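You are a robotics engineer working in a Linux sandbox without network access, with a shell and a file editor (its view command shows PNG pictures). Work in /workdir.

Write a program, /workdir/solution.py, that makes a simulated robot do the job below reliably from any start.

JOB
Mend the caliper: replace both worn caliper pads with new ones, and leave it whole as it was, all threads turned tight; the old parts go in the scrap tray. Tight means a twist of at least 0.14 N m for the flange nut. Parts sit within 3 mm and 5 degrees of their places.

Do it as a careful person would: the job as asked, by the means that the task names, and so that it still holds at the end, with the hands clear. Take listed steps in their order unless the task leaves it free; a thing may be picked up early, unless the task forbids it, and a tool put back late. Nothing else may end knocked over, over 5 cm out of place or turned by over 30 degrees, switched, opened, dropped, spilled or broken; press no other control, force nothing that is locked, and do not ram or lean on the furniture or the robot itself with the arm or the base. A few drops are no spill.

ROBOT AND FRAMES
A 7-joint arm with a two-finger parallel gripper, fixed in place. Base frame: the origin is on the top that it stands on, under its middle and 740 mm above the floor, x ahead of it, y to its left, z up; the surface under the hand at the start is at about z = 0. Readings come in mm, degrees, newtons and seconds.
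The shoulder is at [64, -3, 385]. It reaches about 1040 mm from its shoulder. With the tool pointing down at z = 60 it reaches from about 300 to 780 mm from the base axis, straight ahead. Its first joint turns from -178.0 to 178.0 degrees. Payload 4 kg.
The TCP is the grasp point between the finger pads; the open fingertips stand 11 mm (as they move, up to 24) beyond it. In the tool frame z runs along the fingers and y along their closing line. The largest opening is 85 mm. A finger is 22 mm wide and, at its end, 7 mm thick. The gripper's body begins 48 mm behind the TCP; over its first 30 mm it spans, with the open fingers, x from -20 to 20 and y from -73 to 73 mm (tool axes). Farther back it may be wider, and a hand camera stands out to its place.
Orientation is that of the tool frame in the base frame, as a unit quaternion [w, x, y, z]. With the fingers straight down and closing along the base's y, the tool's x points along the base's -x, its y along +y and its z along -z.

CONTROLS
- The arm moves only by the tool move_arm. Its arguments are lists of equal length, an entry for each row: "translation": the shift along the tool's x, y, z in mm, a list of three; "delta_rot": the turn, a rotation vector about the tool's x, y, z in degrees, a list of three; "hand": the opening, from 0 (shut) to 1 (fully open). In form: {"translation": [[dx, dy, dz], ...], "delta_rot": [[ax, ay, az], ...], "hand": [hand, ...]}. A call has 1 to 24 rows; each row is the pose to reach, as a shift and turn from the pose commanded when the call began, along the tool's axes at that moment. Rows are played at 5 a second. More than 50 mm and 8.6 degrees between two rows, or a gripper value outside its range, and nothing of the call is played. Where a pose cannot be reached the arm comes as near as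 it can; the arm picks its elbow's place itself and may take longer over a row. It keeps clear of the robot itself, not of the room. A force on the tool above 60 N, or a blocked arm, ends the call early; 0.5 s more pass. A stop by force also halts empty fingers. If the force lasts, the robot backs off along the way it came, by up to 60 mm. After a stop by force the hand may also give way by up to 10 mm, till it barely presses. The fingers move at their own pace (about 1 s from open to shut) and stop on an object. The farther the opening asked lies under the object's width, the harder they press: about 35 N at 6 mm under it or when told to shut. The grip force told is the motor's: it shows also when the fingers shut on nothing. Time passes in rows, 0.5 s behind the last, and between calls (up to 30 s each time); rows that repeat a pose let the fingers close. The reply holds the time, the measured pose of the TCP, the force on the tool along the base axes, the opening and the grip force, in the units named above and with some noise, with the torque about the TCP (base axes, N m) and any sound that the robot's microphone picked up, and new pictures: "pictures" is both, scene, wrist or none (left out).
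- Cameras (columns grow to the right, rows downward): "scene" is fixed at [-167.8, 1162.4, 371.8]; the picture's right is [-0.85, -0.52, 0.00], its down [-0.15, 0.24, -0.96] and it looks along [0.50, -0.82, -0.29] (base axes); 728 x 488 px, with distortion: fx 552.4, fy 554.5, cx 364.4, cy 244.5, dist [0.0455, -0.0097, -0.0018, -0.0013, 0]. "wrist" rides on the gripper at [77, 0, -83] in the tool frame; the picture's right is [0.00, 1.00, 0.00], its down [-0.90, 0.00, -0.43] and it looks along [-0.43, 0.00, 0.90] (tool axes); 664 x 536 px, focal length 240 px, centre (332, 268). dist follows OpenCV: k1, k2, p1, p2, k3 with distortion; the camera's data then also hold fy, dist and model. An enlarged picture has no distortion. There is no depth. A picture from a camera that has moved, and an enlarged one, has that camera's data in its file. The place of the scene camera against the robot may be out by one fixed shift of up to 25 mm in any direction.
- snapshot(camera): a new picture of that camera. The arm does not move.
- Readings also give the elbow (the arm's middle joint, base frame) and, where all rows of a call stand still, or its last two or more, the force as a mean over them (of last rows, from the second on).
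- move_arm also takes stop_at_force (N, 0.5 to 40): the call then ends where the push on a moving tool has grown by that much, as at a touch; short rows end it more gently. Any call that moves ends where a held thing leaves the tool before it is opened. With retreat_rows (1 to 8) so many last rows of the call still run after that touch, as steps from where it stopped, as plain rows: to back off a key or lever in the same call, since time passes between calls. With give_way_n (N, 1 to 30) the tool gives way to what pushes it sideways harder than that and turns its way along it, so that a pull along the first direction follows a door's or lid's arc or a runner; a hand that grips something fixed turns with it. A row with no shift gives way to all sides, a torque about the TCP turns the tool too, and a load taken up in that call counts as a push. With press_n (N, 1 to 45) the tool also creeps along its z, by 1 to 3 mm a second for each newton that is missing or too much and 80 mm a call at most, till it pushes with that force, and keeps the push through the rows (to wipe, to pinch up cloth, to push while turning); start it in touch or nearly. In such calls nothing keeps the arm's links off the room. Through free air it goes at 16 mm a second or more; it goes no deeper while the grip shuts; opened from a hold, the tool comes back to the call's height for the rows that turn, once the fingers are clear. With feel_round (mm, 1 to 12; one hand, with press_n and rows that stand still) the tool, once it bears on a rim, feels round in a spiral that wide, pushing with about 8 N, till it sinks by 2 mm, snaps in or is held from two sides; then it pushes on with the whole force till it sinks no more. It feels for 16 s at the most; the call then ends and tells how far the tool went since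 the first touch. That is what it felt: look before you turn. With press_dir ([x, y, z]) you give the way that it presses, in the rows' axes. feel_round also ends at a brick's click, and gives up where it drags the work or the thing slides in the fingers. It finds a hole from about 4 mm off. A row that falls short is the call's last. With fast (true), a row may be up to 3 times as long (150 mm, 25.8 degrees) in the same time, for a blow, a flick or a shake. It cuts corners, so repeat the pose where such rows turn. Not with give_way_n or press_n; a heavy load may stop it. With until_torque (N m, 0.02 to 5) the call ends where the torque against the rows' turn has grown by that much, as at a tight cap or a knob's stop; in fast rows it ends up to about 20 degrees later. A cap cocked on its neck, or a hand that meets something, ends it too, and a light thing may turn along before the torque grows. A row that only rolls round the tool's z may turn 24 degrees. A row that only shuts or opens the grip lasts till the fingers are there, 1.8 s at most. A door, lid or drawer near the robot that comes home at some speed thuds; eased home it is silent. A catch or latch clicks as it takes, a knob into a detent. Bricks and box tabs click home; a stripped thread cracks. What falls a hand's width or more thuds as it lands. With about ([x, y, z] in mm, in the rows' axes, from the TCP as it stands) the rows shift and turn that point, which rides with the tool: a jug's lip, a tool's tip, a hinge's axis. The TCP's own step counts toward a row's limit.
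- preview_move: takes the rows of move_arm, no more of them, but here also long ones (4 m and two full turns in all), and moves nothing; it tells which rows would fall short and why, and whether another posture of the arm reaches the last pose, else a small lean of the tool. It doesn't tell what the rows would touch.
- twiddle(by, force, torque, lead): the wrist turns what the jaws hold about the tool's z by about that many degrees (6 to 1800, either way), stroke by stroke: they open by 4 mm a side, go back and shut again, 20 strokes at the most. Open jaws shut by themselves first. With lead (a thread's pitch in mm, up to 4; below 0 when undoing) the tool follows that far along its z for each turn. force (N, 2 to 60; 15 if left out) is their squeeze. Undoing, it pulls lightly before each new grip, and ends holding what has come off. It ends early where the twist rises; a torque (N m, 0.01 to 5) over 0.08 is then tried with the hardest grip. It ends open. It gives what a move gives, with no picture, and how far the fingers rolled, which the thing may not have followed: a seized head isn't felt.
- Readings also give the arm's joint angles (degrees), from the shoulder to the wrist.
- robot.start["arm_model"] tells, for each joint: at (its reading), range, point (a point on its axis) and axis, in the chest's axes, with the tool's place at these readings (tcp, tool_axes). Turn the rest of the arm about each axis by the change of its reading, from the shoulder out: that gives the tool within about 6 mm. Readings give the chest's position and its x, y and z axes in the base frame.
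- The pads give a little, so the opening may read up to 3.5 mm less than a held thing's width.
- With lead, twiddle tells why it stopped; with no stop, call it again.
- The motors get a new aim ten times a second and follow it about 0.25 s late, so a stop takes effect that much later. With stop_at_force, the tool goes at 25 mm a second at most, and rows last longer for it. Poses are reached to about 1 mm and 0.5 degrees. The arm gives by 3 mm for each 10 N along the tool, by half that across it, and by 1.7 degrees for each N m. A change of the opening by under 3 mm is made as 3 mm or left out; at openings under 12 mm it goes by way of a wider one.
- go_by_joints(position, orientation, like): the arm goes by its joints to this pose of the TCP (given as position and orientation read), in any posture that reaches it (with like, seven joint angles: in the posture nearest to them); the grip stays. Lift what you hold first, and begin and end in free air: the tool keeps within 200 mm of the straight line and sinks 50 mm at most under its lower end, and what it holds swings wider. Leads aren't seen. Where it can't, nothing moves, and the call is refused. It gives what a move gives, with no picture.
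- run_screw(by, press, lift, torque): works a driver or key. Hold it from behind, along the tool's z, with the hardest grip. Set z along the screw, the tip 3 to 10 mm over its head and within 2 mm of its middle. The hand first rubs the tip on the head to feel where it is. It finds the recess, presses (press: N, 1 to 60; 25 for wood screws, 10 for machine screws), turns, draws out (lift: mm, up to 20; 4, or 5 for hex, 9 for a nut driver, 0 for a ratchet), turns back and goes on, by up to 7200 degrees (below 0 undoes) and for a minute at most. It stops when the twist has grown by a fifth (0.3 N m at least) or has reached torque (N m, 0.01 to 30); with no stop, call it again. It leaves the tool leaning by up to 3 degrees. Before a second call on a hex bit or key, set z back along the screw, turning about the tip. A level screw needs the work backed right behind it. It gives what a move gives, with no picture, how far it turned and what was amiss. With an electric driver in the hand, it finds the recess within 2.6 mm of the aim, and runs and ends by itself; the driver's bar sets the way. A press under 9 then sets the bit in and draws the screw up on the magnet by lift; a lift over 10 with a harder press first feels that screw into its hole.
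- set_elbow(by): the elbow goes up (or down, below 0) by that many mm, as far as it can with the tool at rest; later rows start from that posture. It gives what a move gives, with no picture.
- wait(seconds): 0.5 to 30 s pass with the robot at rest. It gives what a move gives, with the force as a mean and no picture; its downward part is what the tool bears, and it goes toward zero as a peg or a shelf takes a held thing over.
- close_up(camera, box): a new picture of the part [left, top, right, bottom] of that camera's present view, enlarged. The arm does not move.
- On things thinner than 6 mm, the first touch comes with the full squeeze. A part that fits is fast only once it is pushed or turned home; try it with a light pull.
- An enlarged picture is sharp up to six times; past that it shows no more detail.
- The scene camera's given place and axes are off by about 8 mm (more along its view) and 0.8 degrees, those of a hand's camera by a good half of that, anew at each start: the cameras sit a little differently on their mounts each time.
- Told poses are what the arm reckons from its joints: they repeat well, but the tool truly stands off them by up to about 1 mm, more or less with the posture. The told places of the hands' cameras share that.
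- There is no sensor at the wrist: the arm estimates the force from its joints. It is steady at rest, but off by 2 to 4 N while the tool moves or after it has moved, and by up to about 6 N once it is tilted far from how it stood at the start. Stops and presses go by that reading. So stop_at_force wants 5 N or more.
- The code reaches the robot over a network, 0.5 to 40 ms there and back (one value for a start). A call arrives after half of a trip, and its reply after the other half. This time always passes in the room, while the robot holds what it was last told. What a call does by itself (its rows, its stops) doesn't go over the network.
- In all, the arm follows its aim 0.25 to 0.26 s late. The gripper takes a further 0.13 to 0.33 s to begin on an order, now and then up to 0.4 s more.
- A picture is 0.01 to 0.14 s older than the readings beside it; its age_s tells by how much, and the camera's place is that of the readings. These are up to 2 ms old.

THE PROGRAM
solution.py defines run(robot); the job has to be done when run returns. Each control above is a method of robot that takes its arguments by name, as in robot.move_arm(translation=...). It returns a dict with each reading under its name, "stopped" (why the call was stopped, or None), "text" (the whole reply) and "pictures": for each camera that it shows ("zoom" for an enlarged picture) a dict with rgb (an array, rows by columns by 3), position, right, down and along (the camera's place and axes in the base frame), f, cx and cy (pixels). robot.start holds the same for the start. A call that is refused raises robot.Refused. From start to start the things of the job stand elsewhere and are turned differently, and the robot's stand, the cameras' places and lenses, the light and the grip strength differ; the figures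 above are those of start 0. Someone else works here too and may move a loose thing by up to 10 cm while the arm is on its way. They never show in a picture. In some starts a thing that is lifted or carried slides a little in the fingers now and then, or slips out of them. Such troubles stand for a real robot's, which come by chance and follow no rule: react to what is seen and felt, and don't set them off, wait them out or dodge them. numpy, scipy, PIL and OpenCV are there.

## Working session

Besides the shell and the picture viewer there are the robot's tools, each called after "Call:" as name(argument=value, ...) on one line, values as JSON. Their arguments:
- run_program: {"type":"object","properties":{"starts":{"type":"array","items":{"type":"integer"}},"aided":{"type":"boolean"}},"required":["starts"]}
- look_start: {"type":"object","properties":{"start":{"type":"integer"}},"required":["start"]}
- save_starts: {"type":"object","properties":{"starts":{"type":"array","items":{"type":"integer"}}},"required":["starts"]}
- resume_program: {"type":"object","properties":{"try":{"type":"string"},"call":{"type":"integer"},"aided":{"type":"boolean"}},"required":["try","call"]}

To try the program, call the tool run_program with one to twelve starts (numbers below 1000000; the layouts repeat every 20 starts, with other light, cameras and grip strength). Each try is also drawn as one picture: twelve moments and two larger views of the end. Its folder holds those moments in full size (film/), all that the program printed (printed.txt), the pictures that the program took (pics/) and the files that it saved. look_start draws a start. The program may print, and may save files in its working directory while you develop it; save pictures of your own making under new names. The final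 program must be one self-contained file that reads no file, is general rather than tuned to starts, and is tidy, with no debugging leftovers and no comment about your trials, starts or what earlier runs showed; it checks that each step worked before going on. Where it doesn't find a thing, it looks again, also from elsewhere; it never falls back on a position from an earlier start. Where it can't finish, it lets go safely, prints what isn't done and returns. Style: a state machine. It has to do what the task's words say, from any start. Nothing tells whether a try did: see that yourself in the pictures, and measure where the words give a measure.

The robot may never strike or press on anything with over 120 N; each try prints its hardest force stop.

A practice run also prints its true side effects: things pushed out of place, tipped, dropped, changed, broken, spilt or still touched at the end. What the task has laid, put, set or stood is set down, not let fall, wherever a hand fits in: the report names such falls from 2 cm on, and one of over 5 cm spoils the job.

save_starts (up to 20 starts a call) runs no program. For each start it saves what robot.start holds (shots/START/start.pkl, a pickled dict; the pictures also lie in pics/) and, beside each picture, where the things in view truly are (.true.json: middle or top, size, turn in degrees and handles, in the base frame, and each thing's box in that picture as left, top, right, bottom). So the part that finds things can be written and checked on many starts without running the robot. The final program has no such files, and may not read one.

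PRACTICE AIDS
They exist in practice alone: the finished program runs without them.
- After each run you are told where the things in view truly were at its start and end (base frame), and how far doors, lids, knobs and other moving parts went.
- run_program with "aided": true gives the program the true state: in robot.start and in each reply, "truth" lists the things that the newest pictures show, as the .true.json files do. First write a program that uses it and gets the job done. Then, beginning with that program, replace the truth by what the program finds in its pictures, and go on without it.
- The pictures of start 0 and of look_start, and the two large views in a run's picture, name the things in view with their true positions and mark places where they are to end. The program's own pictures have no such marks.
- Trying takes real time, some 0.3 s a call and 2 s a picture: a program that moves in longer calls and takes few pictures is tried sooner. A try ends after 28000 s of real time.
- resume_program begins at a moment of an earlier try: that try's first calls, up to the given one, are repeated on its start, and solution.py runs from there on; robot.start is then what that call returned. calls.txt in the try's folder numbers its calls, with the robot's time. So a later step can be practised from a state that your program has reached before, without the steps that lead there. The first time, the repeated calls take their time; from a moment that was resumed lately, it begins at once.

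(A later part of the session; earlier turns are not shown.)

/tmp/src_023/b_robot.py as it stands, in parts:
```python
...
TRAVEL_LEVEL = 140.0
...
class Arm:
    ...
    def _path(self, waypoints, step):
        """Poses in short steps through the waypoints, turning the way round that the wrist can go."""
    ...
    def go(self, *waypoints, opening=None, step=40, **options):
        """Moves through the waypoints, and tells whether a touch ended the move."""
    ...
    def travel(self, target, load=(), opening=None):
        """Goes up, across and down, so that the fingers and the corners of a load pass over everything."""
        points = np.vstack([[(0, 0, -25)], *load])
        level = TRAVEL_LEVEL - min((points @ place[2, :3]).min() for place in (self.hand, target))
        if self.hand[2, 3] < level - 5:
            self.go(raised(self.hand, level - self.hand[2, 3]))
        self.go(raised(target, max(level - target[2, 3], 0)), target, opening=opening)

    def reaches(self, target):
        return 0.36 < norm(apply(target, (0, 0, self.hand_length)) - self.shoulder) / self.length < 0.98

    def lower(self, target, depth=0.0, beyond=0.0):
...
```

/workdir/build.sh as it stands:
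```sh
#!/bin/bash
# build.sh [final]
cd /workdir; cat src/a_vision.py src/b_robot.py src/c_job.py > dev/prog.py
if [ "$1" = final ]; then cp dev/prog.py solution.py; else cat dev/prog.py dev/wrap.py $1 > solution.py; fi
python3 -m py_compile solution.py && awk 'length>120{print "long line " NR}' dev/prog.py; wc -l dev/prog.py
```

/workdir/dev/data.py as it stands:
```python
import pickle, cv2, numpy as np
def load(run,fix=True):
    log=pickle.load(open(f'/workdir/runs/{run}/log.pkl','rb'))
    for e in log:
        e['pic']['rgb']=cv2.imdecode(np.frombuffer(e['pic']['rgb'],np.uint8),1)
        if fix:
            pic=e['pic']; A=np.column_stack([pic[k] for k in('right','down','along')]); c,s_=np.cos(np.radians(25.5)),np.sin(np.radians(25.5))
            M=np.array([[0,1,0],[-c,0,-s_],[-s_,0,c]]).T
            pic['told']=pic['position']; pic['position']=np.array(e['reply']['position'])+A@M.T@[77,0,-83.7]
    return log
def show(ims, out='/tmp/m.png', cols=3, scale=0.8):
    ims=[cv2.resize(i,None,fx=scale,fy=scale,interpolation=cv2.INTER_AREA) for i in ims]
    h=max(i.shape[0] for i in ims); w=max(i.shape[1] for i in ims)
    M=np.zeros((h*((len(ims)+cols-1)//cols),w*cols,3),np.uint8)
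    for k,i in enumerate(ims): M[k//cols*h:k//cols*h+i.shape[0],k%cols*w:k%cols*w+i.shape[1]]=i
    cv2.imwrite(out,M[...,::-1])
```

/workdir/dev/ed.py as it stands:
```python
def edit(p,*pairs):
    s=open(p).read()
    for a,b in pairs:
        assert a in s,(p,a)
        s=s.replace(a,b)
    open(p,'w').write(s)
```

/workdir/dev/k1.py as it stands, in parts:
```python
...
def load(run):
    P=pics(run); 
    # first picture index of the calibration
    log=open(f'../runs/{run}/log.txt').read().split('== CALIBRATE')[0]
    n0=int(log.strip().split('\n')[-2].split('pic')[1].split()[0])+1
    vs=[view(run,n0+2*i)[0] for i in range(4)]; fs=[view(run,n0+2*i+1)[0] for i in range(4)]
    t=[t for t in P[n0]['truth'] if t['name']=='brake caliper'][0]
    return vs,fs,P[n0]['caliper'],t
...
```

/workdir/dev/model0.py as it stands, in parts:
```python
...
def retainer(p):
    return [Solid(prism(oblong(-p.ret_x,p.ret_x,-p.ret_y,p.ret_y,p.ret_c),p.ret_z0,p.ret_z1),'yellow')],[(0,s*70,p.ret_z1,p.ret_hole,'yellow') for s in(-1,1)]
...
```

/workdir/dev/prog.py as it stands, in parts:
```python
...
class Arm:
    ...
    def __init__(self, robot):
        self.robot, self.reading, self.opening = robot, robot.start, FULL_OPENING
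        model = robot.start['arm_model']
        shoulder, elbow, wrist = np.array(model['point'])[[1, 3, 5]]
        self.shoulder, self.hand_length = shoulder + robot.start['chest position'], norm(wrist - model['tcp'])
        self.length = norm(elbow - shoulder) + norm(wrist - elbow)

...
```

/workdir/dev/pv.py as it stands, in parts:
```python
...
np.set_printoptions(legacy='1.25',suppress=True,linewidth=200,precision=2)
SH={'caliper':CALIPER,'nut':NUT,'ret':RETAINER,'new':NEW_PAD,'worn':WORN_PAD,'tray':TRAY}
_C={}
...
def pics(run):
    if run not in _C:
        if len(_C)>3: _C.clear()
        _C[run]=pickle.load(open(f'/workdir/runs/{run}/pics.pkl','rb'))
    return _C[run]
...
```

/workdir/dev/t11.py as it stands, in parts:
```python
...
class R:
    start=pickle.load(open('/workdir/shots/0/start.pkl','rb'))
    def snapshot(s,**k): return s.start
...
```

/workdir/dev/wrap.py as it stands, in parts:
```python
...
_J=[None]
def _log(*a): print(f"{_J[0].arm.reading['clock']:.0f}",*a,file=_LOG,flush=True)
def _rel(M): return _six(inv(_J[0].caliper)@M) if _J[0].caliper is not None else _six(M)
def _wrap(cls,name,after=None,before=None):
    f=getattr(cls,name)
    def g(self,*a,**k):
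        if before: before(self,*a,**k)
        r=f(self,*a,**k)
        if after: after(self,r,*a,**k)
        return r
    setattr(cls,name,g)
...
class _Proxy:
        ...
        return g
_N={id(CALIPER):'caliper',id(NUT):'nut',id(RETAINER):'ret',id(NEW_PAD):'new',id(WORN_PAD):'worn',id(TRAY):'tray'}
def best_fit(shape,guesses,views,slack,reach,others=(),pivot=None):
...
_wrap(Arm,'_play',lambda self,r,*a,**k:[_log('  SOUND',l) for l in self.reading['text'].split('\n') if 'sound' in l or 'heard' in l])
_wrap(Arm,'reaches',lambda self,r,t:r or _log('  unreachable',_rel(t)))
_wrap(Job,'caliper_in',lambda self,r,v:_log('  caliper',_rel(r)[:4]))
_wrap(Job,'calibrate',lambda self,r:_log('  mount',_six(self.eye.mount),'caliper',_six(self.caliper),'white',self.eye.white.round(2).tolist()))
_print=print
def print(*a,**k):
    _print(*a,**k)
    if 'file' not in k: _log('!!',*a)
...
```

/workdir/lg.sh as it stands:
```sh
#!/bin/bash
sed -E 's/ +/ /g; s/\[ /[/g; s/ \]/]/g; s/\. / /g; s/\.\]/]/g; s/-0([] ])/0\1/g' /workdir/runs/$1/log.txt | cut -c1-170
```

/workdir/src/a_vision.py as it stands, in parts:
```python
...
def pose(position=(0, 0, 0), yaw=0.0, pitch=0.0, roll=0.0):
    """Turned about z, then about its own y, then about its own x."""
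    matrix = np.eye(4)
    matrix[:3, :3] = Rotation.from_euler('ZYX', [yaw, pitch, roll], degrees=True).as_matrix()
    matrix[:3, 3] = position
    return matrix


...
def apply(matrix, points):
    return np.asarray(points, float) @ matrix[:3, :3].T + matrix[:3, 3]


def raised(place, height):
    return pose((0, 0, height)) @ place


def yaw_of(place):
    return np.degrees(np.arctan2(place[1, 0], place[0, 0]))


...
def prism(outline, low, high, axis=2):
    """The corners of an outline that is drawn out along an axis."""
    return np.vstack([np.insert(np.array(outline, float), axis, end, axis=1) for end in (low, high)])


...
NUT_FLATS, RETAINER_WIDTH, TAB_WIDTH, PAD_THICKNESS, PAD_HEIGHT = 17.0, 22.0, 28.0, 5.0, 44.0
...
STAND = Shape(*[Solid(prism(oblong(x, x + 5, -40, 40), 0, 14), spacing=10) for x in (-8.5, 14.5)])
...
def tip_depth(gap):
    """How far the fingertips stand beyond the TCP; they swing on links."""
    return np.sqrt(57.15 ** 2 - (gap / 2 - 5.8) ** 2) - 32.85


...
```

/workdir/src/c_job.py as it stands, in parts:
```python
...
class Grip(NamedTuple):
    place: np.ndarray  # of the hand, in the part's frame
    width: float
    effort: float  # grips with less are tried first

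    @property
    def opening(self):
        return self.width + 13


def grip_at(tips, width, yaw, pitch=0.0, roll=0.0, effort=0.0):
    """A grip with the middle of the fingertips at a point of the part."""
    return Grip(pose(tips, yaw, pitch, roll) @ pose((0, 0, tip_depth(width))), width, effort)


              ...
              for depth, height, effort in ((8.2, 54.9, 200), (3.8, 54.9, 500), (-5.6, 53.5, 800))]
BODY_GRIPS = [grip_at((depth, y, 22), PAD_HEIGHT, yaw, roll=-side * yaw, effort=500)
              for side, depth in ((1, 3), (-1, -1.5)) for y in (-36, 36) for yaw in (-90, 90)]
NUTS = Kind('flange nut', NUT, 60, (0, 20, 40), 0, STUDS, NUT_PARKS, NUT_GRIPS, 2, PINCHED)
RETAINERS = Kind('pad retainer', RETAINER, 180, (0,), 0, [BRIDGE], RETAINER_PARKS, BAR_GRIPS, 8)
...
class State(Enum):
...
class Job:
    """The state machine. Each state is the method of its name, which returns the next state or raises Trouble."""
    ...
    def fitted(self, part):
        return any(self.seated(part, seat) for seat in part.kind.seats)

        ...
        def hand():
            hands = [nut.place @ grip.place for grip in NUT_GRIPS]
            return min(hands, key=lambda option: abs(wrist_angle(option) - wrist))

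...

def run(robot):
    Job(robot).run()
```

```bash
cd /workdir/dev; python3 pv.py 024_start44:49,62,75,86
```

```text
(no output)
```

View /tmp/m.png

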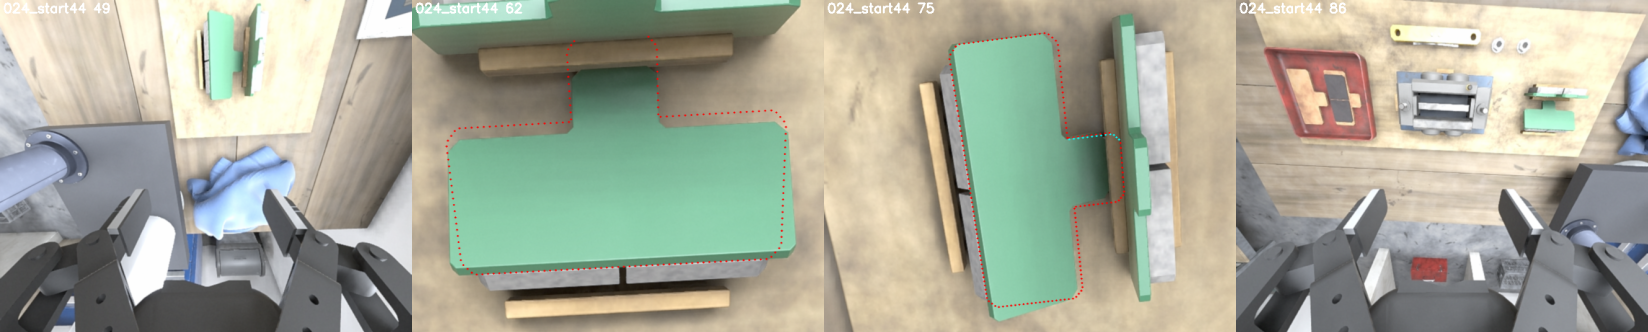

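```bash
cd /workdir; cat > dev/mkresume.py <<'EOF'
"""mkresume.py run pic part-expr state -> dev/x2.py : restores the job from the log of a run"""
import sys
from pv import *
run,n,part,state=sys.argv[1],int(sys.argv[2]),sys.argv[3],sys.argv[4]
P=pics(run); e=P[n]
am=pickle.load(open('/workdir/shots/0/start.pkl','rb'))['arm_model']
f=[x for x in e['fits']][0]
things=f[3]+[(f[0],f[1])]
first={}
for q in P[18:25]:
    for x in q.get('fits',[]):
        if x[0]=='new' and x[2]>.3: first.setdefault(round(x[1][0,3]/20),x[1])
L=lambda M:'np.array('+repr(np.round(M,6).tolist())+')'
by=lambda k:[b for a,b in things if a==k]
news=by('new'); news=news[::-1] if part=='job.new[0]' else news
out=f'''
def run(robot):
    if 'arm_model' not in robot.start: robot.start['arm_model']={ {k:np.array(v).tolist() for k,v in am.items()} !r}
    job=Job(_Proxy(robot)); _J[0]=job
    job.caliper={L(e['caliper'])}; job.calibrated=True
    job.eye.mount=inv(job.eye.told)@{L(inv(e['hand'])@e['camera'])}; job.eye.white={L(e['white'])}
    job.arm.opening=job.arm.gap
    job.tray.place={L(by('tray')[0])}; job.retainer.place={L(by('ret')[0])}
    for p,q in zip(job.nuts+job.worn+job.new,[{','.join(map(L,by('nut')+by('worn')+news))}]): p.place=q
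    job.stands=[(STAND,q) for q in [{','.join(map(L,first.values()))}]]
    job.part={part}
    job.find_caliper=lambda:State.{state}
    #HOOK
    try: job.run()
    except Exception: _print(traceback.format_exc()[-200:]); _log(traceback.format_exc())
    _print('clock',job.arm.reading['clock'])
    pickle.dump(_PICS,open('pics.pkl','wb'))
'''
open('/workdir/dev/x2.py','w').write(out)
EOF
cd dev; python3 - <<'EOF'
from ed import edit
edit('../src/c_job.py',("for side, depth in ((1, 3), (-1, -1.5))","for side, depth in ((1, 1.5), (-1, -1.5))"))
EOF
python3 mkresume.py 024_start44 46 'job.new[0]' RECOVER; cd ..; cat >> dev/x2.py <<'EOF'
_run=run
def _stop(self):
    if all(self.fitted(p) for p in self.new): return State.DONE
    return _choose(self)
_choose=Job.choose; Job.choose=_stop
EOF
./build.sh dev/x2.py; cd dev; python3 t11.py | grep -E 'toppled |back '; python3 -c "
import pickle,numpy as np
s=pickle.load(open('/workdir/shots/0/start.pkl','rb')); print(s['arm_model'])"
```

```text
1303 dev/prog.py
(225, 430) toppled 0 None None 0.4s
(225, 430) toppled 1 None None 0.4s
(225, 430) back 0 None None 0.3s
(225, 430) back 1 None None 0.3s
(225, 430) flatback 0 g6 [-129. -235.   15.   48.  -72.]->[  8.   0. 101.  42. 112.] 0.0s
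(225, 430) flatback 1 g6 [-129. -235.   15.   48.  -72.]->[ -8.  -0. 101.  42. -70.] 0.1s
(275, 530) toppled 0 None None 0.4s
(275, 530) toppled 1 None None 0.5s
(275, 530) back 0 g14 [ -76. -194.   32.   13.   22.]->[  74. -239.   23.    0.  135.] g7 [ 110. -288.   24.   48.   53.]->[ -1.   0.  99.  42. 112.] 0.2s
(275, 530) back 1 g14 [ -76. -194.   32.   13.   22.]->[  74. -239.   23.    0.  135.] g7 [ 110. -288.   24.   48.   53.]->[  1.  -0.  99.  42. -68.] 0.2s
(275, 530) flatback 0 g6 [-129. -235.   15.   48.  -66.]->[  8.   0. 101.  42. 113.] 0.0s
(275, 530) flatback 1 g6 [-129. -235.   15.   48.  -66.]->[ -8.  -0. 101.  42. -69.] 0.0s
{'at': [50.83, 25.26, -6.03, 84.99, 2.73, 69.9, 122.78], 'range': [[-175.0, 175.0], [-126.0, 126.0], [-175.0, 175.0], [2.0, 145.0], [-175.0, 175.0], [-117.0, 117.0], [-175.0, 175.0]], 'point': [[60.0, 0.0, -128.3], [64.2, -3.4, 0.0], [125.8, 62.2, 190.3], [177.2, 135.3, 380.9], [277.8, 303.4, 309.5], [331.5, 387.2, 273.1], [331.4, 387.3, 105.7]], 'axis': [[0.0, 0.0, 1.0], [-0.7753, 0.6316, 0.0], [-0.2695, -0.3308, -0.9044], [-0.831, 0.5544, 0.0448], [-0.5083, -0.7897, 0.3437], [-0.8409, 0.5413, 0.0001], [0.0001, 0.0, 1.0]], 'slides': [False, False, False, False, False, False, False], 'tcp': [331.4, 387.3, -36.4], 'tool_axes': [[-1.0, -0.0002, 0.0001], [-0.0002, 1.0, 0.0], [-0.0001, 0.0, -1.0]]}
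```

Call:
resume_program(try="024_start44", call=185, aided=true)

```text
start 44: the program ran to its end; ended at 417 s after 4 calls; force stops 0; side effects: none; picture: runs/025_start44/film.png
truly, at the start (base frame, mm): pad retainer middle [225.0, 530.0, 92.0], turned -90.0 degrees; new caliper pad middle [185.0, 300.0, 45.0], turned -90.0 degrees; new caliper pad middle [260.0, 300.0, 45.0], turned -90.0 degrees; flange nut middle [225.0, 600.0, 104.0], turned -90.0 degrees; flange nut middle [225.0, 460.0, 104.0], turned -90.0 degrees; worn caliper pad middle [206.0, 530.0, 73.0], turned -90.0 degrees; worn caliper pad middle [244.0, 530.0, 73.0], turned 90.0 degrees; scrap top [225.0, 780.0, 16.0], turned -90.0 degrees
truly, at the end (base frame, mm): pad retainer middle [345.0, 551.0, 19.0], turned -90.0 degrees; new caliper pad middle [213.0, 298.0, 27.0], turned -90.0 degrees; new caliper pad middle [260.0, 300.0, 45.0], turned -90.0 degrees; flange nut middle [338.0, 381.0, 18.0], turned 30.0 degrees; flange nut middle [337.0, 430.0, 18.0], turned 30.0 degrees; worn caliper pad middle [224.0, 822.0, 20.0], turned -180.0 degrees; worn caliper pad middle [225.0, 748.0, 20.0], turned 0.0 degrees; scrap top [225.0, 780.0, 16.0], turned -90.0 degrees; brake caliper middle [225.0, 530.0, 63.0], turned -90.0 degrees; caliper board middle [255.0, 530.0, 13.0], turned -90.0 degrees; blue shorts middle [245.0, 26.0, 33.0], its own corners (two of the hem, then the upper outer ends) [[237.0, -26.0, 1.0], [354.0, -21.0, 1.0], [368.0, 87.0, 3.0], [219.0, 114.0, 3.0]], the middle of its top edge [324.0, 43.0, 1.0], 18% lying open; caliper leaflet middle [529.0, 534.0, 133.0], turned -89.0 degrees
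ault('fits',[]).append((_N[id(shape)],p,s,[(_N[id(a)],b) for a,b in others],guesses,slack))
                                                                        ~~^^^^^^^
KeyError: 140345796423328

clock 416.5
```

```bash
cd /workdir/dev; sed -i "s/^_N={id(CALIPER):'caliper',/_N={id(STAND):'stand',id(CALIPER):'caliper',/" wrap.py; sed -i "s/^SH={'caliper':CALIPER,/SH={'stand':STAND,'caliper':CALIPER,/" pv.py; python3 t12.py
```

```text
toppled 8 [  -7. -268.   43.   33.   44.] True [77.0, 27.3, -1.8, 7.4] [ -9.  42. -10.] -39
toppled 9 [  -7. -268.   43.   33. -136.] True [130.2, 27.3, -1.8, 7.4] [  9. -42. -10.] 141
toppled 10 [  -7. -196.   43.   33.   34.] True [18.8, 27.3, -1.8, 7.4] [  9.  42. -10.] -32
toppled 11 [  -7. -196.   43.   33. -146.] True [73.8, 27.3, -1.8, 7.4] [ -9. -42. -10.] 148
back 12 [ -76. -266.   32.   13.   28.] False [78.0, 5.4, 48.1, 5.2] [  1. -35. -20.] 148
back 13 [ -76. -266.   32.   13. -152.] False [128.2, 5.4, 48.1, 5.2] [  1.  35. -20.] -32
back 14 [ -76. -194.   32.   13.   21.] False [32.2, 5.4, 48.1, 5.2] [  1. -35. -20.] 141
back 15 [ -76. -194.   32.   13. -159.] False [74.2, 5.4, 48.1, 5.2] [  1.  35. -20.] -39
```

```bash
cd /workdir/dev; python3 - <<'EOF'
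from ed import edit
edit('../src/c_job.py',
("""    width: float
    effort: float  # grips with less are tried first

    @property
    def opening(self):
        return self.width + 13


def grip_at(tips, width, yaw, pitch=0.0, roll=0.0, effort=0.0):
    \"\"\"A grip with the middle of the fingertips at a point of the part.\"\"\"
    return Grip(pose(tips, yaw, pitch, roll) @ pose((0, 0, tip_depth(width))), width, effort)
""","""    width: float
    opening: float  # of the fingers on their way to the part
    effort: float  # grips with less are tried first


def grip_at(tips, width, yaw, pitch=0.0, roll=0.0, play=13.0, effort=0.0):
    \"\"\"A grip with the middle of the fingertips at a point of the part.\"\"\"
    return Grip(pose(tips, yaw, pitch, roll) @ pose((0, 0, tip_depth(width))), width, width + play, effort)
"""),
("""BODY_GRIPS = [grip_at((depth, y, 22), PAD_HEIGHT, yaw, roll=-side * yaw, effort=500)
              for side, depth in ((1, 1.5), (-1, -1.5)) for y in (-36, 36) for yaw in (-90, 90)]
""","""BODY_GRIPS = [grip_at((2 * side, y, 22), PAD_HEIGHT, yaw, roll=-side * yaw, play=9, effort=14 * abs(y))
              for side in (1, -1) for y in (-50, -36, 36, 50) for yaw in (-90, 90)]
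"""))
edit('../src/b_robot.py',("return 0.36 < norm","return 0.3 < norm"))
EOF
cd ..; ./build.sh dev/x2.py; cd dev; python3 t12.py; python3 t11.py | grep -E 'toppled |back '
```

```text
1300 dev/prog.py
toppled 8 [  -7. -282.   43.   33.   47.] True [80.8, 25.1, 3.0, 7.4] [ -9.  40. -11.] -40
toppled 9 [  -7. -282.   43.   33. -133.] True [144.2, 25.1, 3.0, 7.4] [  9. -40. -11.] 140
toppled 10 [  -7. -268.   43.   33.   44.] True [77.0, 25.1, -0.8, 7.4] [-5. 41. -9.] -39
toppled 11 [  -7. -268.   43.   33. -136.] True [130.2, 25.1, 0.0, 7.4] [  9. -42.  -7.] 141
toppled 12 [  -7. -196.   43.   33.   34.] True [18.5, 25.1, -0.8, 7.4] [-5. 41. -9.] -32
toppled 13 [  -7. -196.   43.   33. -146.] True [73.5, 25.1, -0.8, 7.4] [ -5. -41.  -9.] 148
toppled 14 [  -7. -182.   43.   33.   32.] True [15.1, 25.1, 0.0, 7.4] [ 9. 42. -7.] -30
toppled 15 [  -7. -182.   43.   33. -148.] True [62.1, 25.1, 0.0, 7.4] [ -9. -42.  -7.] 150
back 16 [ -76. -280.   32.   13.   31.] False [85.1, 3.6, 49.8, 4.3] [ -7.  26. -20.] 150
back 17 [ -76. -280.   32.   13. -149.] False [142.2, 3.6, 49.8, 4.3] [ 10. -26. -20.] -30
back 18 [ -76. -266.   32.   13.   29.] False [77.7, 3.6, 49.8, 4.3] [ -7.  26. -20.] 148
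back 19 [ -76. -266.   32.   13. -151.] False [128.2, 3.6, 49.8, 4.3] [ -7. -26. -20.] -32
back 20 [ -76. -194.   32.   13.   21.] True [31.7, 3.6, 49.8, 4.3] [ -7.  26. -20.] 141
back 21 [ -76. -194.   32.   13. -159.] True [74.2, 3.6, 49.8, 4.3] [ -7. -26. -20.] -39
back 22 [ -76. -180.   32.   13.   20.] True [31.7, 3.6, 49.8, 4.3] [ 10.  25. -20.] 140
back 23 [ -76. -180.   32.   13. -160.] True [60.2, 3.6, 49.8, 4.3] [ -7. -26. -20.] -40
(225, 430) toppled 0 g14 [  -7. -182.   43.   33.   32.]->[ 160. -239.   33.    0.  -30.] g3 [ 110. -290.   26.   48.   63.]->[ 32.  -0. 101.  42. -65.] 0.4s
(225, 430) toppled 1 g14 [  -7. -182.   43.   33.   32.]->[ 160. -239.   33.    0.  -30.] g3 [ 110. -290.   26.   48.   63.]->[-32.   0. 101.  42. 107.] 0.3s
(225, 430) back 0 g20 [ -76. -194.   32.   13.   21.]->[  74. -239.   22.    0.  141.] g7 [ 110. -288.   24.   48.   63.]->[ -1.   0.  99.  42. 111.] 0.3s
(225, 430) back 1 g20 [ -76. -194.   32.   13.   21.]->[  74. -239.   22.    0.  141.] g7 [ 110. -288.   24.   48.   63.]->[  1.  -0.  99.  42. -69.] 0.3s
(225, 430) flatback 0 g6 [-129. -235.   15.   48.  -72.]->[  8.   0. 101.  42. 112.] 0.0s
(225, 430) flatback 1 g6 [-129. -235.   15.   48.  -72.]->[ -8.  -0. 101.  42. -70.] 0.1s
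(275, 530) toppled 0 g14 [  -7. -182.   43.   33.   31.]->[ 160. -239.   33.    0.  -38.] g3 [ 110. -290.   26.   48.   54.]->[ 32.  -0. 101.  42. -65.] 0.3s
(275, 530) toppled 1 g14 [  -7. -182.   43.   33.   31.]->[ 160. -239.   33.    0.  -38.] g3 [ 110. -290.   26.   48.   54.]->[-32.   0. 101.  42. 109.] 0.3s
(275, 530) back 0 g20 [ -76. -194.   32.   13.   22.]->[  74. -239.   22.    0.  135.] g7 [ 110. -288.   24.   48.   53.]->[ -1.   0.  99.  42. 112.] 0.3s
(275, 530) back 1 g20 [ -76. -194.   32.   13.   22.]->[  74. -239.   22.    0.  135.] g7 [ 110. -288.   24.   48.   53.]->[  1.  -0.  99.  42. -68.] 0.3s
(275, 530) flatback 0 g6 [-129. -235.   15.   48.  -66.]->[  8.   0. 101.  42. 113.] 0.0s
(275, 530) flatback 1 g6 [-129. -235.   15.   48.  -66.]->[ -8.  -0. 101.  42. -69.] 0.1s
```

Call:
resume_program(try="024_start44", call=185, aided=true)

```text
start 44: the program ran to its end; ended at 546 s after 115 calls; force stops 0; side effects: none; picture: runs/026_start44/film.png
truly, at the start (base frame, mm): pad retainer middle [225.0, 530.0, 92.0], turned -90.0 degrees; new caliper pad middle [185.0, 300.0, 45.0], turned -90.0 degrees; new caliper pad middle [260.0, 300.0, 45.0], turned -90.0 degrees; flange nut middle [225.0, 600.0, 104.0], turned -90.0 degrees; flange nut middle [225.0, 460.0, 104.0], turned -90.0 degrees; worn caliper pad middle [206.0, 530.0, 73.0], turned -90.0 degrees; worn caliper pad middle [244.0, 530.0, 73.0], turned 90.0 degrees; scrap top [225.0, 780.0, 16.0], turned -90.0 degrees
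truly, at the end (base frame, mm): pad retainer middle [345.0, 551.0, 19.0], turned -90.0 degrees; new caliper pad middle [335.0, 229.0, 20.0], turned 180.0 degrees; new caliper pad middle [210.0, 531.0, 73.0], turned -90.0 degrees; flange nut middle [338.0, 381.0, 18.0], turned 30.0 degrees; flange nut middle [337.0, 431.0, 18.0], turned 30.0 degrees; worn caliper pad middle [224.0, 822.0, 20.0], turned -180.0 degrees; worn caliper pad middle [225.0, 748.0, 20.0], turned 0.0 degrees; scrap top [225.0, 780.0, 16.0], turned -90.0 degrees; blue shorts middle [245.0, 26.0, 33.0], its own corners (two of the hem, then the upper outer ends) [[237.0, -26.0, 1.0], [354.0, -21.0, 1.0], [368.0, 87.0, 3.0], [219.0, 114.0, 3.0]], the middle of its top edge [324.0, 43.0, 1.0], 18% lying open; brake caliper middle [225.0, 530.0, 63.0], turned -90.0 degrees
INSTALL: the arm fell short of a pose
INSTALL: the arm fell short of a pose
INSTALL: the arm fell short of a pose
INSTALL: the arm fell short of a pose
INSTALL: the arm fell short of a pose
INSTALL: the arm fell short of a pose
INSTALL: the arm fell short of a pose
INSTALL: the arm fell short of a pose
INSTALL: the arm fell short of a pose
INSTALL: the arm fell short of a pose
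INSTALL: the arm fell short of a pose
INSTALL: the arm fell short of a pose
INSTALL: the arm fell short of a pose
INSTALL: the arm fell short of a pose
Not done: install (new pad), install (pad retainer), install (flange nut), install (flange nut)
clock 546.2
```

```bash
cd /workdir; ./lg.sh 026_start44 | head -70
```

```text
414 == RECOVER
415 fingers 20 19.9 0.1
416 fit new pic 0 0.06 [-51.5 -226.4 0 0.2 0 0] err [-33.9 5.3 18] tilt 122 <<<<
419 fit new pic 1 0.08 [-35.6 -233.9 0 0.1 0 0] err [-18.1 -2.2 18] tilt 122 <<<<
419 fit new pic 3 0.18 [-35.7 -232.2 0 -179.9 0 0] err [-29.1 -0.5 18] tilt 122 <<<<
419 fit new pic 4 0.12 [-30.5 -232 0 -179.9 0 0] err [-23.9 -0.4 18] tilt 122 <<<<
419 fit new pic 5 0.12 [-30.5 -232.1 0 -179.9 0 0] err [-23.9 -0.4 18] tilt 122 <<<<
419 fit new pic 6 0.00 [-20.4 0 28 0 0 0] err [-2.9 231.7 46] tilt 122 <<<<
419 fit new pic 7 0.00 [20.4 0 28 180 0 0] err [-20.1 229.7 28] tilt 0 <<<<
419 fit new pic 8 0.72 [-37 -232 38.8 -178.7 57.3 -178.5] err [-0.2 -0.7 1.3] tilt 122
419 == INSTALL
426 fit new pic 9 0.70 [29.9 -229.6 0 0.1 0 0] err [0.4 0.1 0] tilt 0
432 lower short -0.2 lateral [0.3 -0.3] hand [30.2 -229.9 72.7 -90 0 0] F [1.0, -3.0, 0.9]
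434 fingers 0 4.8 21.1
438 fit new pic 10 0.67 in hand [-0.1 -0.1 -74 90 0 0.6] err [0.1 0.2 -0.9] tilt 0
438 caliper [-0.5 0.5 0 0.2]
447 lower short -0.9 lateral [0.3 0] hand [-20.6 1 101 -89.8 -0.2 0.1] F [1.1, -4.3, -1.8]
448 fingers 18.0 18.1 0.0
450 fit new pic 12 0.75 [-20.4 0.7 27.7 0.3 -0.1 0] err [0.1 -0.6 -0.3] tilt 0
450 == INSTALL
450 == PARK
450 unreachable [-20 -359.5 10.2 -90 48 0]
452 fit new pic 13 0.51 [-37.2 -232.8 36.2 -179 57.3 -179] err [-0.4 -1.3 -1.3] tilt 122
452 unreachable [-20 -359.5 10.2 -90 48 0]
452 unreachable [-20 -359.5 21.2 -90 48 0]
452 unreachable [-20 -359.5 14.6 -90 48 0]
459 lower short 0.0 lateral [0.1 -0.1] hand [-7.7 -282.8 41.6 -90 -0.6 -33] F [2.3, -0.5, 0.0]
461 fingers 0 44.1 23.0
469 fit new pic 14 0.69 in hand [-48 -22.2 -35.4 0 71.2 -90.2] err [-0.3 0.3 -1] tilt 90
475 lower short 6.9 lateral [-0.9 0] hand [52.2 -289.1 38.4 179.8 19 0] F [-0.6, -1.8, -0.7]
479 fit new pic 15 0.71 in hand [-36.1 -22 -47.2 0.2 48.8 -89.9] err [0 -0.2 -1.3] tilt 90
485 lower short 2.5 lateral [1.2 -0.2] hand [52.9 -289.2 27.6 179.6 41.3 -0.4] F [2.1, -2.1, 0.4]
486 fingers 53.0 53.1 0.0
488 fit new pic 16 0.53 [110.2 -267.7 13.5 -168.1 90 -78.3] err [0.3 -0.1 -0.1] tilt 90
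488 == INSTALL
491 !! INSTALL: the arm fell short of a pose
491 == RECOVER
492 fingers 52.7 52.7 0.0
494 fit new pic 17 0.52 [110.3 -267.9 13.5 -167.7 90 -77.8] err [0.3 -0.2 -0.1] tilt 90
494 == INSTALL
495 !! INSTALL: the arm fell short of a pose
495 == RECOVER
497 fingers 52.7 52.7 0.1
498 fit new pic 18 0.56 [110.4 -267.6 13.5 -167 90 -77.1] err [0.5 0 -0.1] tilt 90
498 == INSTALL
500 !! INSTALL: the arm fell short of a pose
500 == RECOVER
501 fingers 52.7 52.7 0.1
502 fit new pic 19 0.58 [110.6 -268.1 13.5 -166.1 90 -76.2] err [0.7 -0.5 -0.1] tilt 90
502 == INSTALL
504 !! INSTALL: the arm fell short of a pose
504 == RECOVER
505 fingers 52.7 52.7 0.1
506 fit new pic 20 0.59 [110.2 -267.8 13.5 -165.9 90 -76] err [0.3 -0.2 -0.1] tilt 90
506 == INSTALL
507 !! INSTALL: the arm fell short of a pose
507 == RECOVER
509 fingers 52.7 52.7 0.1
510 fit new pic 21 0.59 [110.4 -267.9 13.5 -165.8 90 -75.8] err [0.4 -0.3 -0.1] tilt 90
510 == INSTALL
511 !! INSTALL: the arm fell short of a pose
511 == RECOVER
513 fingers 52.7 52.7 0.0
514 fit new pic 22 0.59 [110.5 -267.9 13.5 -165.8 90 -75.9] err [0.5 -0.3 -0.1] tilt 90
514 == INSTALL
515 !! INSTALL: the arm fell short of a pose
515 == RECOVER
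516 fingers 52.7 52.7 0.0
517 fit new pic 23 0.59 [110.4 -267.8 13.5 -166 90 -76.1] err [0.5 -0.1 -0.1] tilt 90
517 == INSTALL
```

View /workdir/runs/026_start44/film.png

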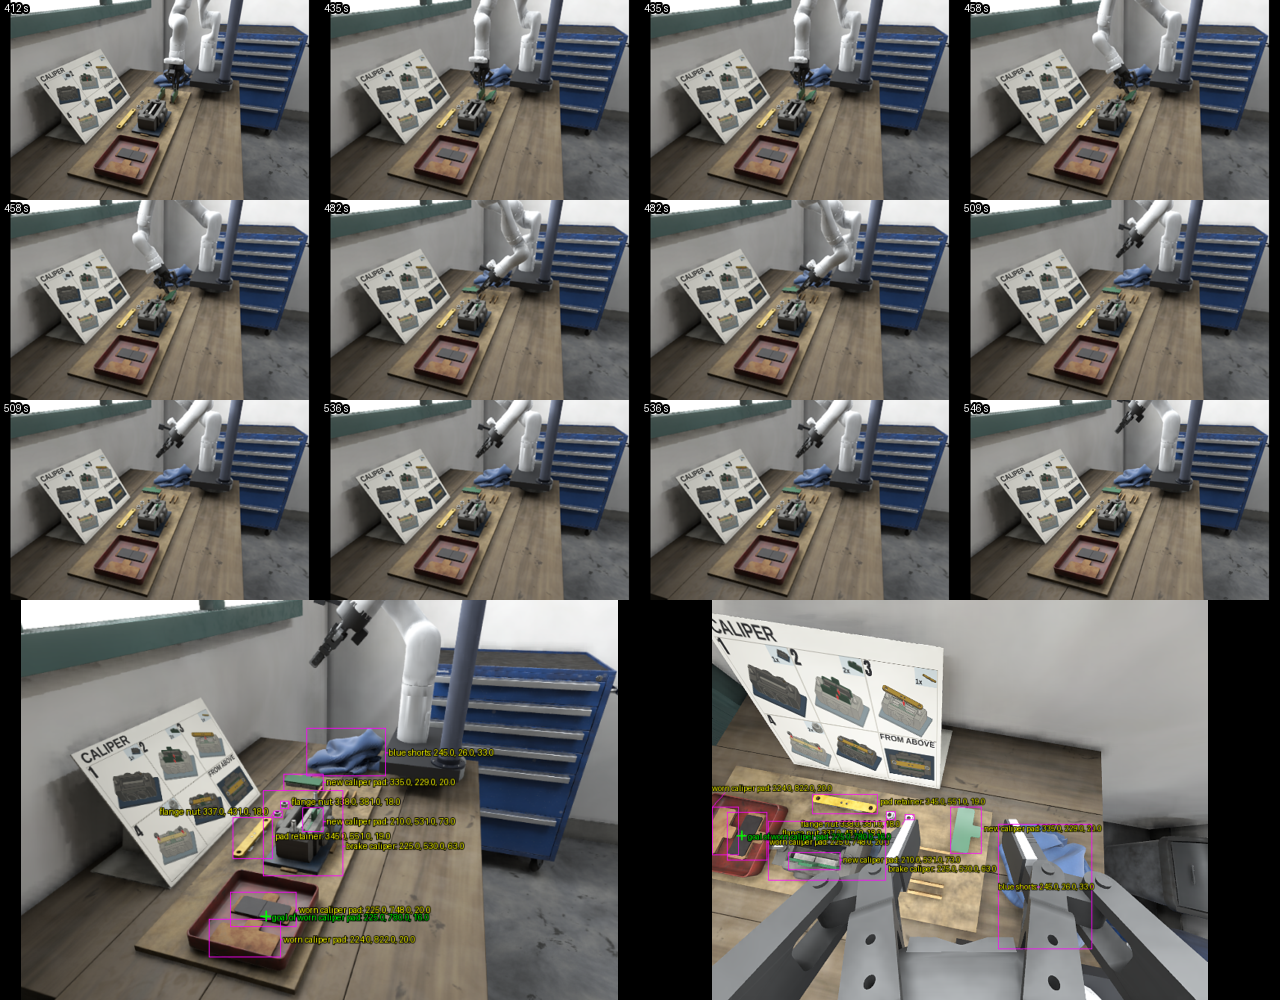

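```bash
cd /workdir; python3 - <<'EOF'
import json,glob,pickle,numpy as np
for s in range(20):
    T={}
    for f in glob.glob(f'shots/{s}/pics/*.true.json'):
        d=json.load(open(f)); d=d if isinstance(d,list) else d.get('things',d)
        for t in d: T.setdefault(t['name'],set()).add(tuple(round(x) for x in t.get('centre',t.get('middle',t.get('top',[0,0,0])))[:2]))
    st=pickle.load(open(f'shots/{s}/start.pkl','rb')); m=st['arm_model']
    sh=np.array(m['point'][1])+st['chest position']
    pads=sorted(T.get('new caliper pad',[]))
    print(s,T.get('brake caliper'),pads,sh.round(0),[round(float(np.linalg.norm(np.r_[p,85+309.5]-sh)/735),3) for p in pads])
EOF
grep -n "" runs/026_start44/calls.txt | sed -n '40,52p'
```

```text
0 {(275, 480)} [(236, 250), (311, 250)] [ 64.  -3. 385.] [0.417, 0.481]
1 {(275, 430)} [(235, 200), (310, 200)] [ 65.  -1. 385.] [0.358, 0.431]
2 {(275, 430)} [(236, 200), (311, 200)] [ 63.  -4. 385.] [0.364, 0.437]
3 None [(186, 250), (261, 250)] [ 60.  -6. 385.] [0.388, 0.443]
4 {(225, 530)} [(185, 300), (260, 300)] [ 65.  -2. 385.] [0.443, 0.49]
5 {(275, 430)} [(236, 200), (311, 200)] [ 65.   0. 385.] [0.358, 0.431]
6 {(225, 480)} [(186, 250), (261, 250)] [ 65.  -2. 385.] [0.38, 0.434]
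7 {(275, 480)} [(235, 250), (310, 250)] [ 65.  -1. 385.] [0.413, 0.477]
8 None [(235, 300), (310, 300)] [ 65.   1. 385.] [0.468, 0.526]
9 {(275, 480)} [(235, 250), (310, 250)] [ 65.   0. 385.] [0.411, 0.476]
10 {(225, 530)} [(185, 300), (260, 300)] [ 65.  -2. 385.] [0.443, 0.49]
11 {(275, 480)} [(235, 250), (310, 250)] [ 65.  -3. 385.] [0.415, 0.48]
12 {(225, 530)} [(185, 300), (260, 300)] [ 65.  -2. 385.] [0.442, 0.489]
13 {(225, 430)} [(185, 200), (260, 200)] [ 62.  -5. 385.] [0.325, 0.387]
14 {(275, 480)} [(235, 250), (310, 250)] [ 65.  -1. 385.] [0.413, 0.477]
15 {(275, 480)} [(235, 250), (310, 250)] [ 65.  -2. 385.] [0.413, 0.478]
16 None [(235, 250), (310, 250)] [ 65.   1. 385.] [0.411, 0.475]
17 {(225, 430)} [(185, 200), (260, 200)] [ 66.  -1. 385.] [0.318, 0.381]
18 {(275, 480)} [(235, 250), (310, 250)] [ 65.   0. 385.] [0.411, 0.476]
19 {(275, 480)} [(235, 250), (310, 250)] [ 65.  -2. 385.] [0.414, 0.478]
40:40 50.9 s close_up
41:41 52.9 s move_arm
42:42 53.9 s move_arm
43:43 55.0 s move_arm
44:44 63.5 s move_arm
45:45 71.8 s move_arm
46:46 80.3 s move_arm
47:47 88.9 s move_arm
48:48 97.1 s move_arm
49:49 105.5 s move_arm
50:50 113.9 s move_arm
51:51 122.3 s move_arm
52:52 130.9 s move_arm
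```

```bash
cd /workdir; grep -n -A2 "def reaches" /tmp/src_023/b_robot.py runs/024_start45/solution.py runs/023_start57/solution.py; for r in 023_start57 023_start53 023_start21; do ./lg.sh $r | grep -E 'unreach|lower' | awk '/-2[23][0-9]/' | head -5; done; ./lg.sh 023_start57 | grep -A8 -m2 'INSTALL'
```

```text
/tmp/src_023/b_robot.py:100:    def reaches(self, target):
/tmp/src_023/b_robot.py-101-        return 0.36 < norm(apply(target, (0, 0, self.hand_length)) - self.shoulder) / self.length < 0.98
/tmp/src_023/b_robot.py-102-
--
runs/024_start45/solution.py:602:    def reaches(self, target):
runs/024_start45/solution.py-603-        return 0.36 < norm(apply(target, (0, 0, self.hand_length)) - self.shoulder) / self.length < 0.98
runs/024_start45/solution.py-604-
--
runs/023_start57/solution.py:583:    def reaches(self, target):
runs/023_start57/solution.py-584-        return 0.36 < norm(apply(target, (0, 0, self.hand_length)) - self.shoulder) / self.length < 0.98
runs/023_start57/solution.py-585-
392 unreachable [-45.2 -229.9 72.9 -90 0 0]
392 unreachable [-45.2 -229.9 72.9 90 0 0]
392 unreachable [-45.2 -229.9 72.9 -90 0 0]
392 unreachable [-45.2 -229.9 72.9 90 0 0]
392 unreachable [-52.8 -229.9 72.5 0 -42 0]
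398 unreachable [-44.6 -230 72.9 -90 0 0]
398 unreachable [-44.6 -230 72.9 90 0 0]
398 unreachable [-44.6 -230 72.9 -90 0 0]
398 unreachable [-44.6 -230 72.9 90 0 0]
398 unreachable [-52.2 -230 72.5 0 -42 0]
414 lower short -0.8 lateral [0.7 0.3] hand [-45.6 -229.4 72.1 -90.1 -0.2 -0.3] F [-2.1, 2.0, 0.5]
445 lower short 0.1 lateral [0.3 0.5] hand [28.9 -229.9 73 89.9 -0.4 -0.2] F [0.8, 2.4, 1.7]
```

```bash
cd /workdir; ./lg.sh 023_start57 | awk '$1>=385 && $1<=470'; diff <(sed -n '/def plan/,/def take/p' runs/023_start57/solution.py) <(sed -n '/def plan/,/def take/p' src/c_job.py);  ./lg.sh 024_start45 | grep -A12 -m1 INSTALL
```

```text
388 lower short -4.3 lateral [0.1 1.1] hand [-0.2 185.9 37.2 -90.4 26.1 -0.2] F [-3.0, -1.3, 2.6]
390 fingers 41.0 41.6 0.1
392 fit worn pic 45 0.59 [0.2 252 6.5 89.4 -90 0.4] err [-0.4 1.3 -0.3] tilt 90
392 == FIT_PAD
392 unreachable [-45.2 -229.9 72.9 -90 0 0]
392 unreachable [-45.2 -229.9 72.9 90 0 0]
392 unreachable [-45.2 -229.9 72.9 -90 0 0]
392 unreachable [-45.2 -229.9 72.9 90 0 0]
392 unreachable [-52.8 -229.9 72.5 0 -42 0]
392 unreachable [-52.8 -229.9 72.5 0 -42 0]
399 fit new pic 46 0.47 [-45.2 -230.1 0 0.1 0 0] err [0 0.2 -0.3] tilt 0
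399 unreachable [-45.2 -230.1 72.9 -89.9 0 0]
399 unreachable [-45.2 -230.1 72.9 90.1 0 0]
399 unreachable [-45.2 -230.1 72.9 -89.9 0 0]
399 unreachable [-45.2 -230.1 72.9 90.1 0 0]
399 unreachable [-52.8 -230.1 72.5 0.1 -42 0]
399 unreachable [-52.8 -230.1 72.5 0.1 -42 0]
405 lower short 0.7 lateral [-0.3 -0.5] hand [-37.8 -230.5 73.2 179.8 -41.9 0.1] F [-0.6, -0.9, 0.7]
407 fingers 0 27.9 35.4
416 fit new pic 47 0.67 in hand [-44.2 0.1 -60.8 179.9 -42.5 -0.1] err [1.3 -0.1 -2.3] tilt 0 <<<<
416 caliper [0.1 -0.1 -0.1 -0.1 0 0]
424 lower short -1.5 lateral [0.5 0.3] hand [12.5 0.3 101.1 -0.1 -42.5 -0.1] F [1.3, 0.2, -5.2]
426 fingers 41.0 41.6 0.0
428 fit new pic 49 0.52 [21.3 0.3 26.1 179.8 0 0] err [1.3 -0.3 -2.2] tilt 0 <<<<
428 == FIT_PAD
432 fit new pic 50 0.69 [29.8 -230 0 0.1 0 0] err [0 0.3 -0.3] tilt 0
438 lower short -0.9 lateral [0.9 -0.1] hand [30.7 -230.1 72 -89.7 0.1 -0.1] F [-0.4, -0.3, -0.6]
440 fingers 0 4.8 33.9
445 fit new pic 51 0.72 in hand [-0.6 -0.1 -72.7 90 0 0.2] err [-0.2 0.3 -0.1] tilt 0
445 caliper [-0.4 0.3 0 0 0 0]
453 lower short 0.4 lateral [0.2 0.4] hand [-20.6 0.4 101.1 -89.9 0 0.2] F [-0.4, 0.6, -1.9]
454 fingers 18.0 18.1 0.1
456 fit new pic 53 0.71 [-20.6 0.5 27.9 0.2 -0.2 0] err [-0.6 -0.1 -0.4] tilt 0
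456 == FIT_RETAINER
458 fit ret pic 54 0.75 [120.6 21.4 6 0 0 0] err [0.2 -0.2 -0.3] tilt 0
464 lower short 0.2 lateral [-0.4 0.3] hand [120.2 50.7 31.7 -89.9 0.2 0] F [-2.7, -0.6, 0.9]
466 fingers 0 22.0 36.6
470 fit ret pic 55 0.70 in hand [29.6 0 -25.6 90.1 0 -0.4] err [-0.2 0.5 -0.9] tilt 0
470 caliper [-0.3 0.3 0 0 0 0]
9c9,10
<                     effort = grip.effort + 50 * rank + sum(map(strain, hands))
---
>                     failures = sum(abs(wrap(yaw_of(hands[-1]) - yaw, 180)) < 20 for yaw in part.blocked)
>                     effort = grip.effort + 50 * rank + 100 * failures + sum(map(strain, hands))
14c15
<         raise Trouble(f'there is no way to take the {part.kind.name} where it is to go')
---
>         raise NoWay(f'there is no way to take the {part.kind.name} where it is to go')
396 == INSTALL
400 fit new pic 46 0.69 [30 -229.9 0 0 0 0] err [-0.5 0.3 -0.3] tilt 0
406 lower short -0.2 lateral [0.3 -0.6] hand [30.2 -230.5 72.7 -90.2 0.3 0.3] F [-1.5, 4.0, 1.3]
407 fingers 0 4.8 28.1
412 fit new pic 47 0.65 in hand [-0.8 0 -73 90 0 0.5] err [-0.2 0.2 -0.7] tilt 0
412 caliper [0.1 0.5 0 0.1]
420 lower short -0.1 lateral [0.4 0.3] hand [-19.9 0.8 100.9 -90.4 -0.3 0.3] F [-1.0, 4.1, -1.3]
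422 fingers 18.0 18.0 0.1
424 fit new pic 49 0.70 [-19.6 0.8 28.1 -0.1 -0.1 0] err [-0.3 0 -0.3] tilt 0
424 == INSTALL
424 unreachable [-45.3 -230 72.9 90 0 0]
424 unreachable [-45.3 -230 72.9 -90 0 0]
424 unreachable [-53 -230 72.5 0 -42 0]
```

```bash
cd /workdir/dev; python3 - <<'EOF'
from ed import edit
edit('../src/c_job.py',
("""BODY_GRIPS = [grip_at((2 * side, y, 22), PAD_HEIGHT, yaw, roll=-side * yaw, play=9, effort=14 * abs(y))
              for side in (1, -1) for y in (-50, -36, 36, 50) for yaw in (-90, 90)]
""","""BODY_GRIPS = [grip_at((2 * side, y, 22), PAD_HEIGHT, yaw, roll=-side * yaw, play=8, effort=17 * abs(y))
              for side in (1, -1) for y in (-50, -29, 29, 50) for yaw in (-90, 90)]
"""))
edit('../src/b_robot.py',
("""        level = TRAVEL_LEVEL - min((points @ place[2, :3]).min() for place in (self.hand, target))
        if self.hand[2, 3] < level - 5:
            self.go(raised(self.hand, level - self.hand[2, 3]))
        self.go(raised(target, max(level - target[2, 3], 0)), target, opening=opening)

    def reaches(self, target):
        return 0.3 < norm(apply(target, (0, 0, self.hand_length)) - self.shoulder) / self.length < 0.98
""","""        level = TRAVEL_LEVEL - min((points @ place[2, :3]).min() for place in (self.hand, target, np.eye(4)))
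        if self.hand[2, 3] < level - 5:
            self.go(raised(self.hand, level - self.hand[2, 3]))
        above = raised(target, max(level - target[2, 3], 0))
        direct = all(map(self.reaches, self._path([above], 40)))
        straightened = [] if direct else [pose(place[:3, 3], yaw_of(place)) for place in (self.hand, above)]
        self.go(*straightened, above, target, opening=opening)

    def reaches(self, target):
        \"\"\"Whether the arm can hold the hand at a pose, and lift it from there.\"\"\"
        x, y, z = (apply(target, (0, 0, self.hand_length)) - self.shoulder) / self.length
        return norm((x, y, max(z, 0))) > 0.36 and norm((x, y, z)) < 0.98
"""))
edit('wrap.py',("_wrap(Arm,'reaches',lambda self,r,t:r or _log('  unreachable',_rel(t)))\n",""))
EOF
cd ..; ./build.sh dev/x2.py; cd dev; python3 t12.py | head -8; python3 t11.py
```

```text
1305 dev/prog.py
toppled 8 [  -7. -282.   43.   33.   47.] True [80.8, 24.7, 3.0, 7.5] [ -9.  40. -11.] -40
toppled 9 [  -7. -282.   43.   33. -133.] True [144.2, 24.7, 3.0, 7.5] [  9. -40. -11.] 140
toppled 10 [  -7. -261.   43.   33.   43.] True [70.7, 24.7, -0.2, 7.5] [-5. 40. -9.] -38
toppled 11 [  -7. -261.   43.   33. -137.] True [123.2, 24.7, -0.2, 7.5] [ -5. -40.  -9.] 142
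toppled 12 [  -7. -203.   43.   33.   35.] True [24.1, 24.7, -0.2, 7.5] [-5. 40. -9.] -32
toppled 13 [  -7. -203.   43.   33. -145.] True [76.9, 24.7, -0.2, 7.5] [ -5. -40.  -9.] 148
toppled 14 [  -7. -182.   43.   33.   32.] True [15.1, 24.7, 0.1, 7.5] [ 9. 41. -7.] -30
toppled 15 [  -7. -182.   43.   33. -148.] True [62.1, 24.7, 0.1, 7.5] [ -9. -41.  -7.] 150
(225, 430) toppled 0 g12 [  -7. -203.   43.   33.   35.]->[ 139. -239.   33.    0.  -32.] g3 [ 110. -290.   26.   48.   63.]->[ 32.  -0. 101.  42. -65.] 0.3s
(225, 430) toppled 1 g12 [  -7. -203.   43.   33.   35.]->[ 139. -239.   33.    0.  -32.] g3 [ 110. -290.   26.   48.   63.]->[-32.   0. 101.  42. 107.] 0.2s
(225, 430) toppled2 0 g12 [  68. -203.   43.   33.   46.]->[ 139. -239.   33.    0.  -32.] g3 [ 110. -290.   26.   48.   63.]->[ 32.  -0. 101.  42. -65.] 0.3s
(225, 430) toppled2 1 g12 [  68. -203.   43.   33.   46.]->[ 139. -239.   33.    0.  -32.] g3 [ 110. -290.   26.   48.   63.]->[-32.   0. 101.  42. 107.] 0.2s
(225, 430) back 0 None None 0.5s
(225, 430) back 1 None None 0.5s
(225, 430) back2 0 g20 [   2. -201.   36.    0.   36.]->[  81. -239.   22.    0.  142.] g7 [ 110. -288.   24.   48.   63.]->[ -1.   0.  99.  42. 111.] 0.3s
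(225, 430) back2 1 g20 [   2. -201.   36.    0.   36.]->[  81. -239.   22.    0.  142.] g7 [ 110. -288.   24.   48.   63.]->[  1.  -0.  99.  42. -69.] 0.3s
(225, 430) flatback 0 None None 0.5s
(225, 430) flatback 1 None None 0.5s
(225, 430) top 0 g2 [ 59.   3.  95.  48. 122.]->[-28.   0. 101.  42. 108.] 0.0s
(225, 430) top2 0 g7 [-58.  -3.  98.  48. -71.]->[ -1.   0.  99.  42. 111.] 0.1s
(275, 530) toppled 0 g12 [  -7. -203.   43.   33.   32.]->[ 139. -239.   33.    0.  -39.] g3 [ 110. -290.   26.   48.   54.]->[ 32.  -0. 101.  42. -65.] 0.2s
(275, 530) toppled 1 g12 [  -7. -203.   43.   33.   32.]->[ 139. -239.   33.    0.  -39.] g3 [ 110. -290.   26.   48.   54.]->[-32.   0. 101.  42. 109.] 0.2s
(275, 530) toppled2 0 g12 [  68. -203.   43.   33.   41.]->[ 139. -239.   33.    0.  -39.] g3 [ 110. -290.   26.   48.   54.]->[ 32.  -0. 101.  42. -65.] 0.3s
(275, 530) toppled2 1 g12 [  68. -203.   43.   33.   41.]->[ 139. -239.   33.    0.  -39.] g3 [ 110. -290.   26.   48.   54.]->[-32.   0. 101.  42. 109.] 0.2s
(275, 530) back 0 g20 [ -76. -201.   32.   13.   23.]->[  81. -239.   22.    0.  135.] g7 [ 110. -288.   24.   48.   53.]->[ -1.   0.  99.  42. 112.] 0.3s
(275, 530) back 1 g20 [ -76. -201.   32.   13.   23.]->[  81. -239.   22.    0.  135.] g7 [ 110. -288.   24.   48.   53.]->[  1.  -0.  99.  42. -68.] 0.3s
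(275, 530) back2 0 g6 [ -49. -230.   29.   48.  -61.]->[  8.   0. 101.  42. 113.] 0.0s
(275, 530) back2 1 g6 [ -49. -230.   29.   48.  -61.]->[ -8.  -0. 101.  42. -69.] 0.1s
(275, 530) flatback 0 g6 [-129. -235.   15.   48.  -66.]->[  8.   0. 101.  42. 113.] 0.1s
(275, 530) flatback 1 g6 [-129. -235.   15.   48.  -66.]->[ -8.  -0. 101.  42. -69.] 0.1s
(275, 530) top 0 g12 [  7.  28. 107.   0.  27.]->[ 139. -239.   33.    0.  -39.] g3 [ 110. -290.   26.   48.   54.]->[-32.   0. 101.  42. 109.] 0.3s
(275, 530) top2 0 g7 [-58.  -3.  98.  48. -68.]->[ -1.   0.  99.  42. 112.] 0.1s
```

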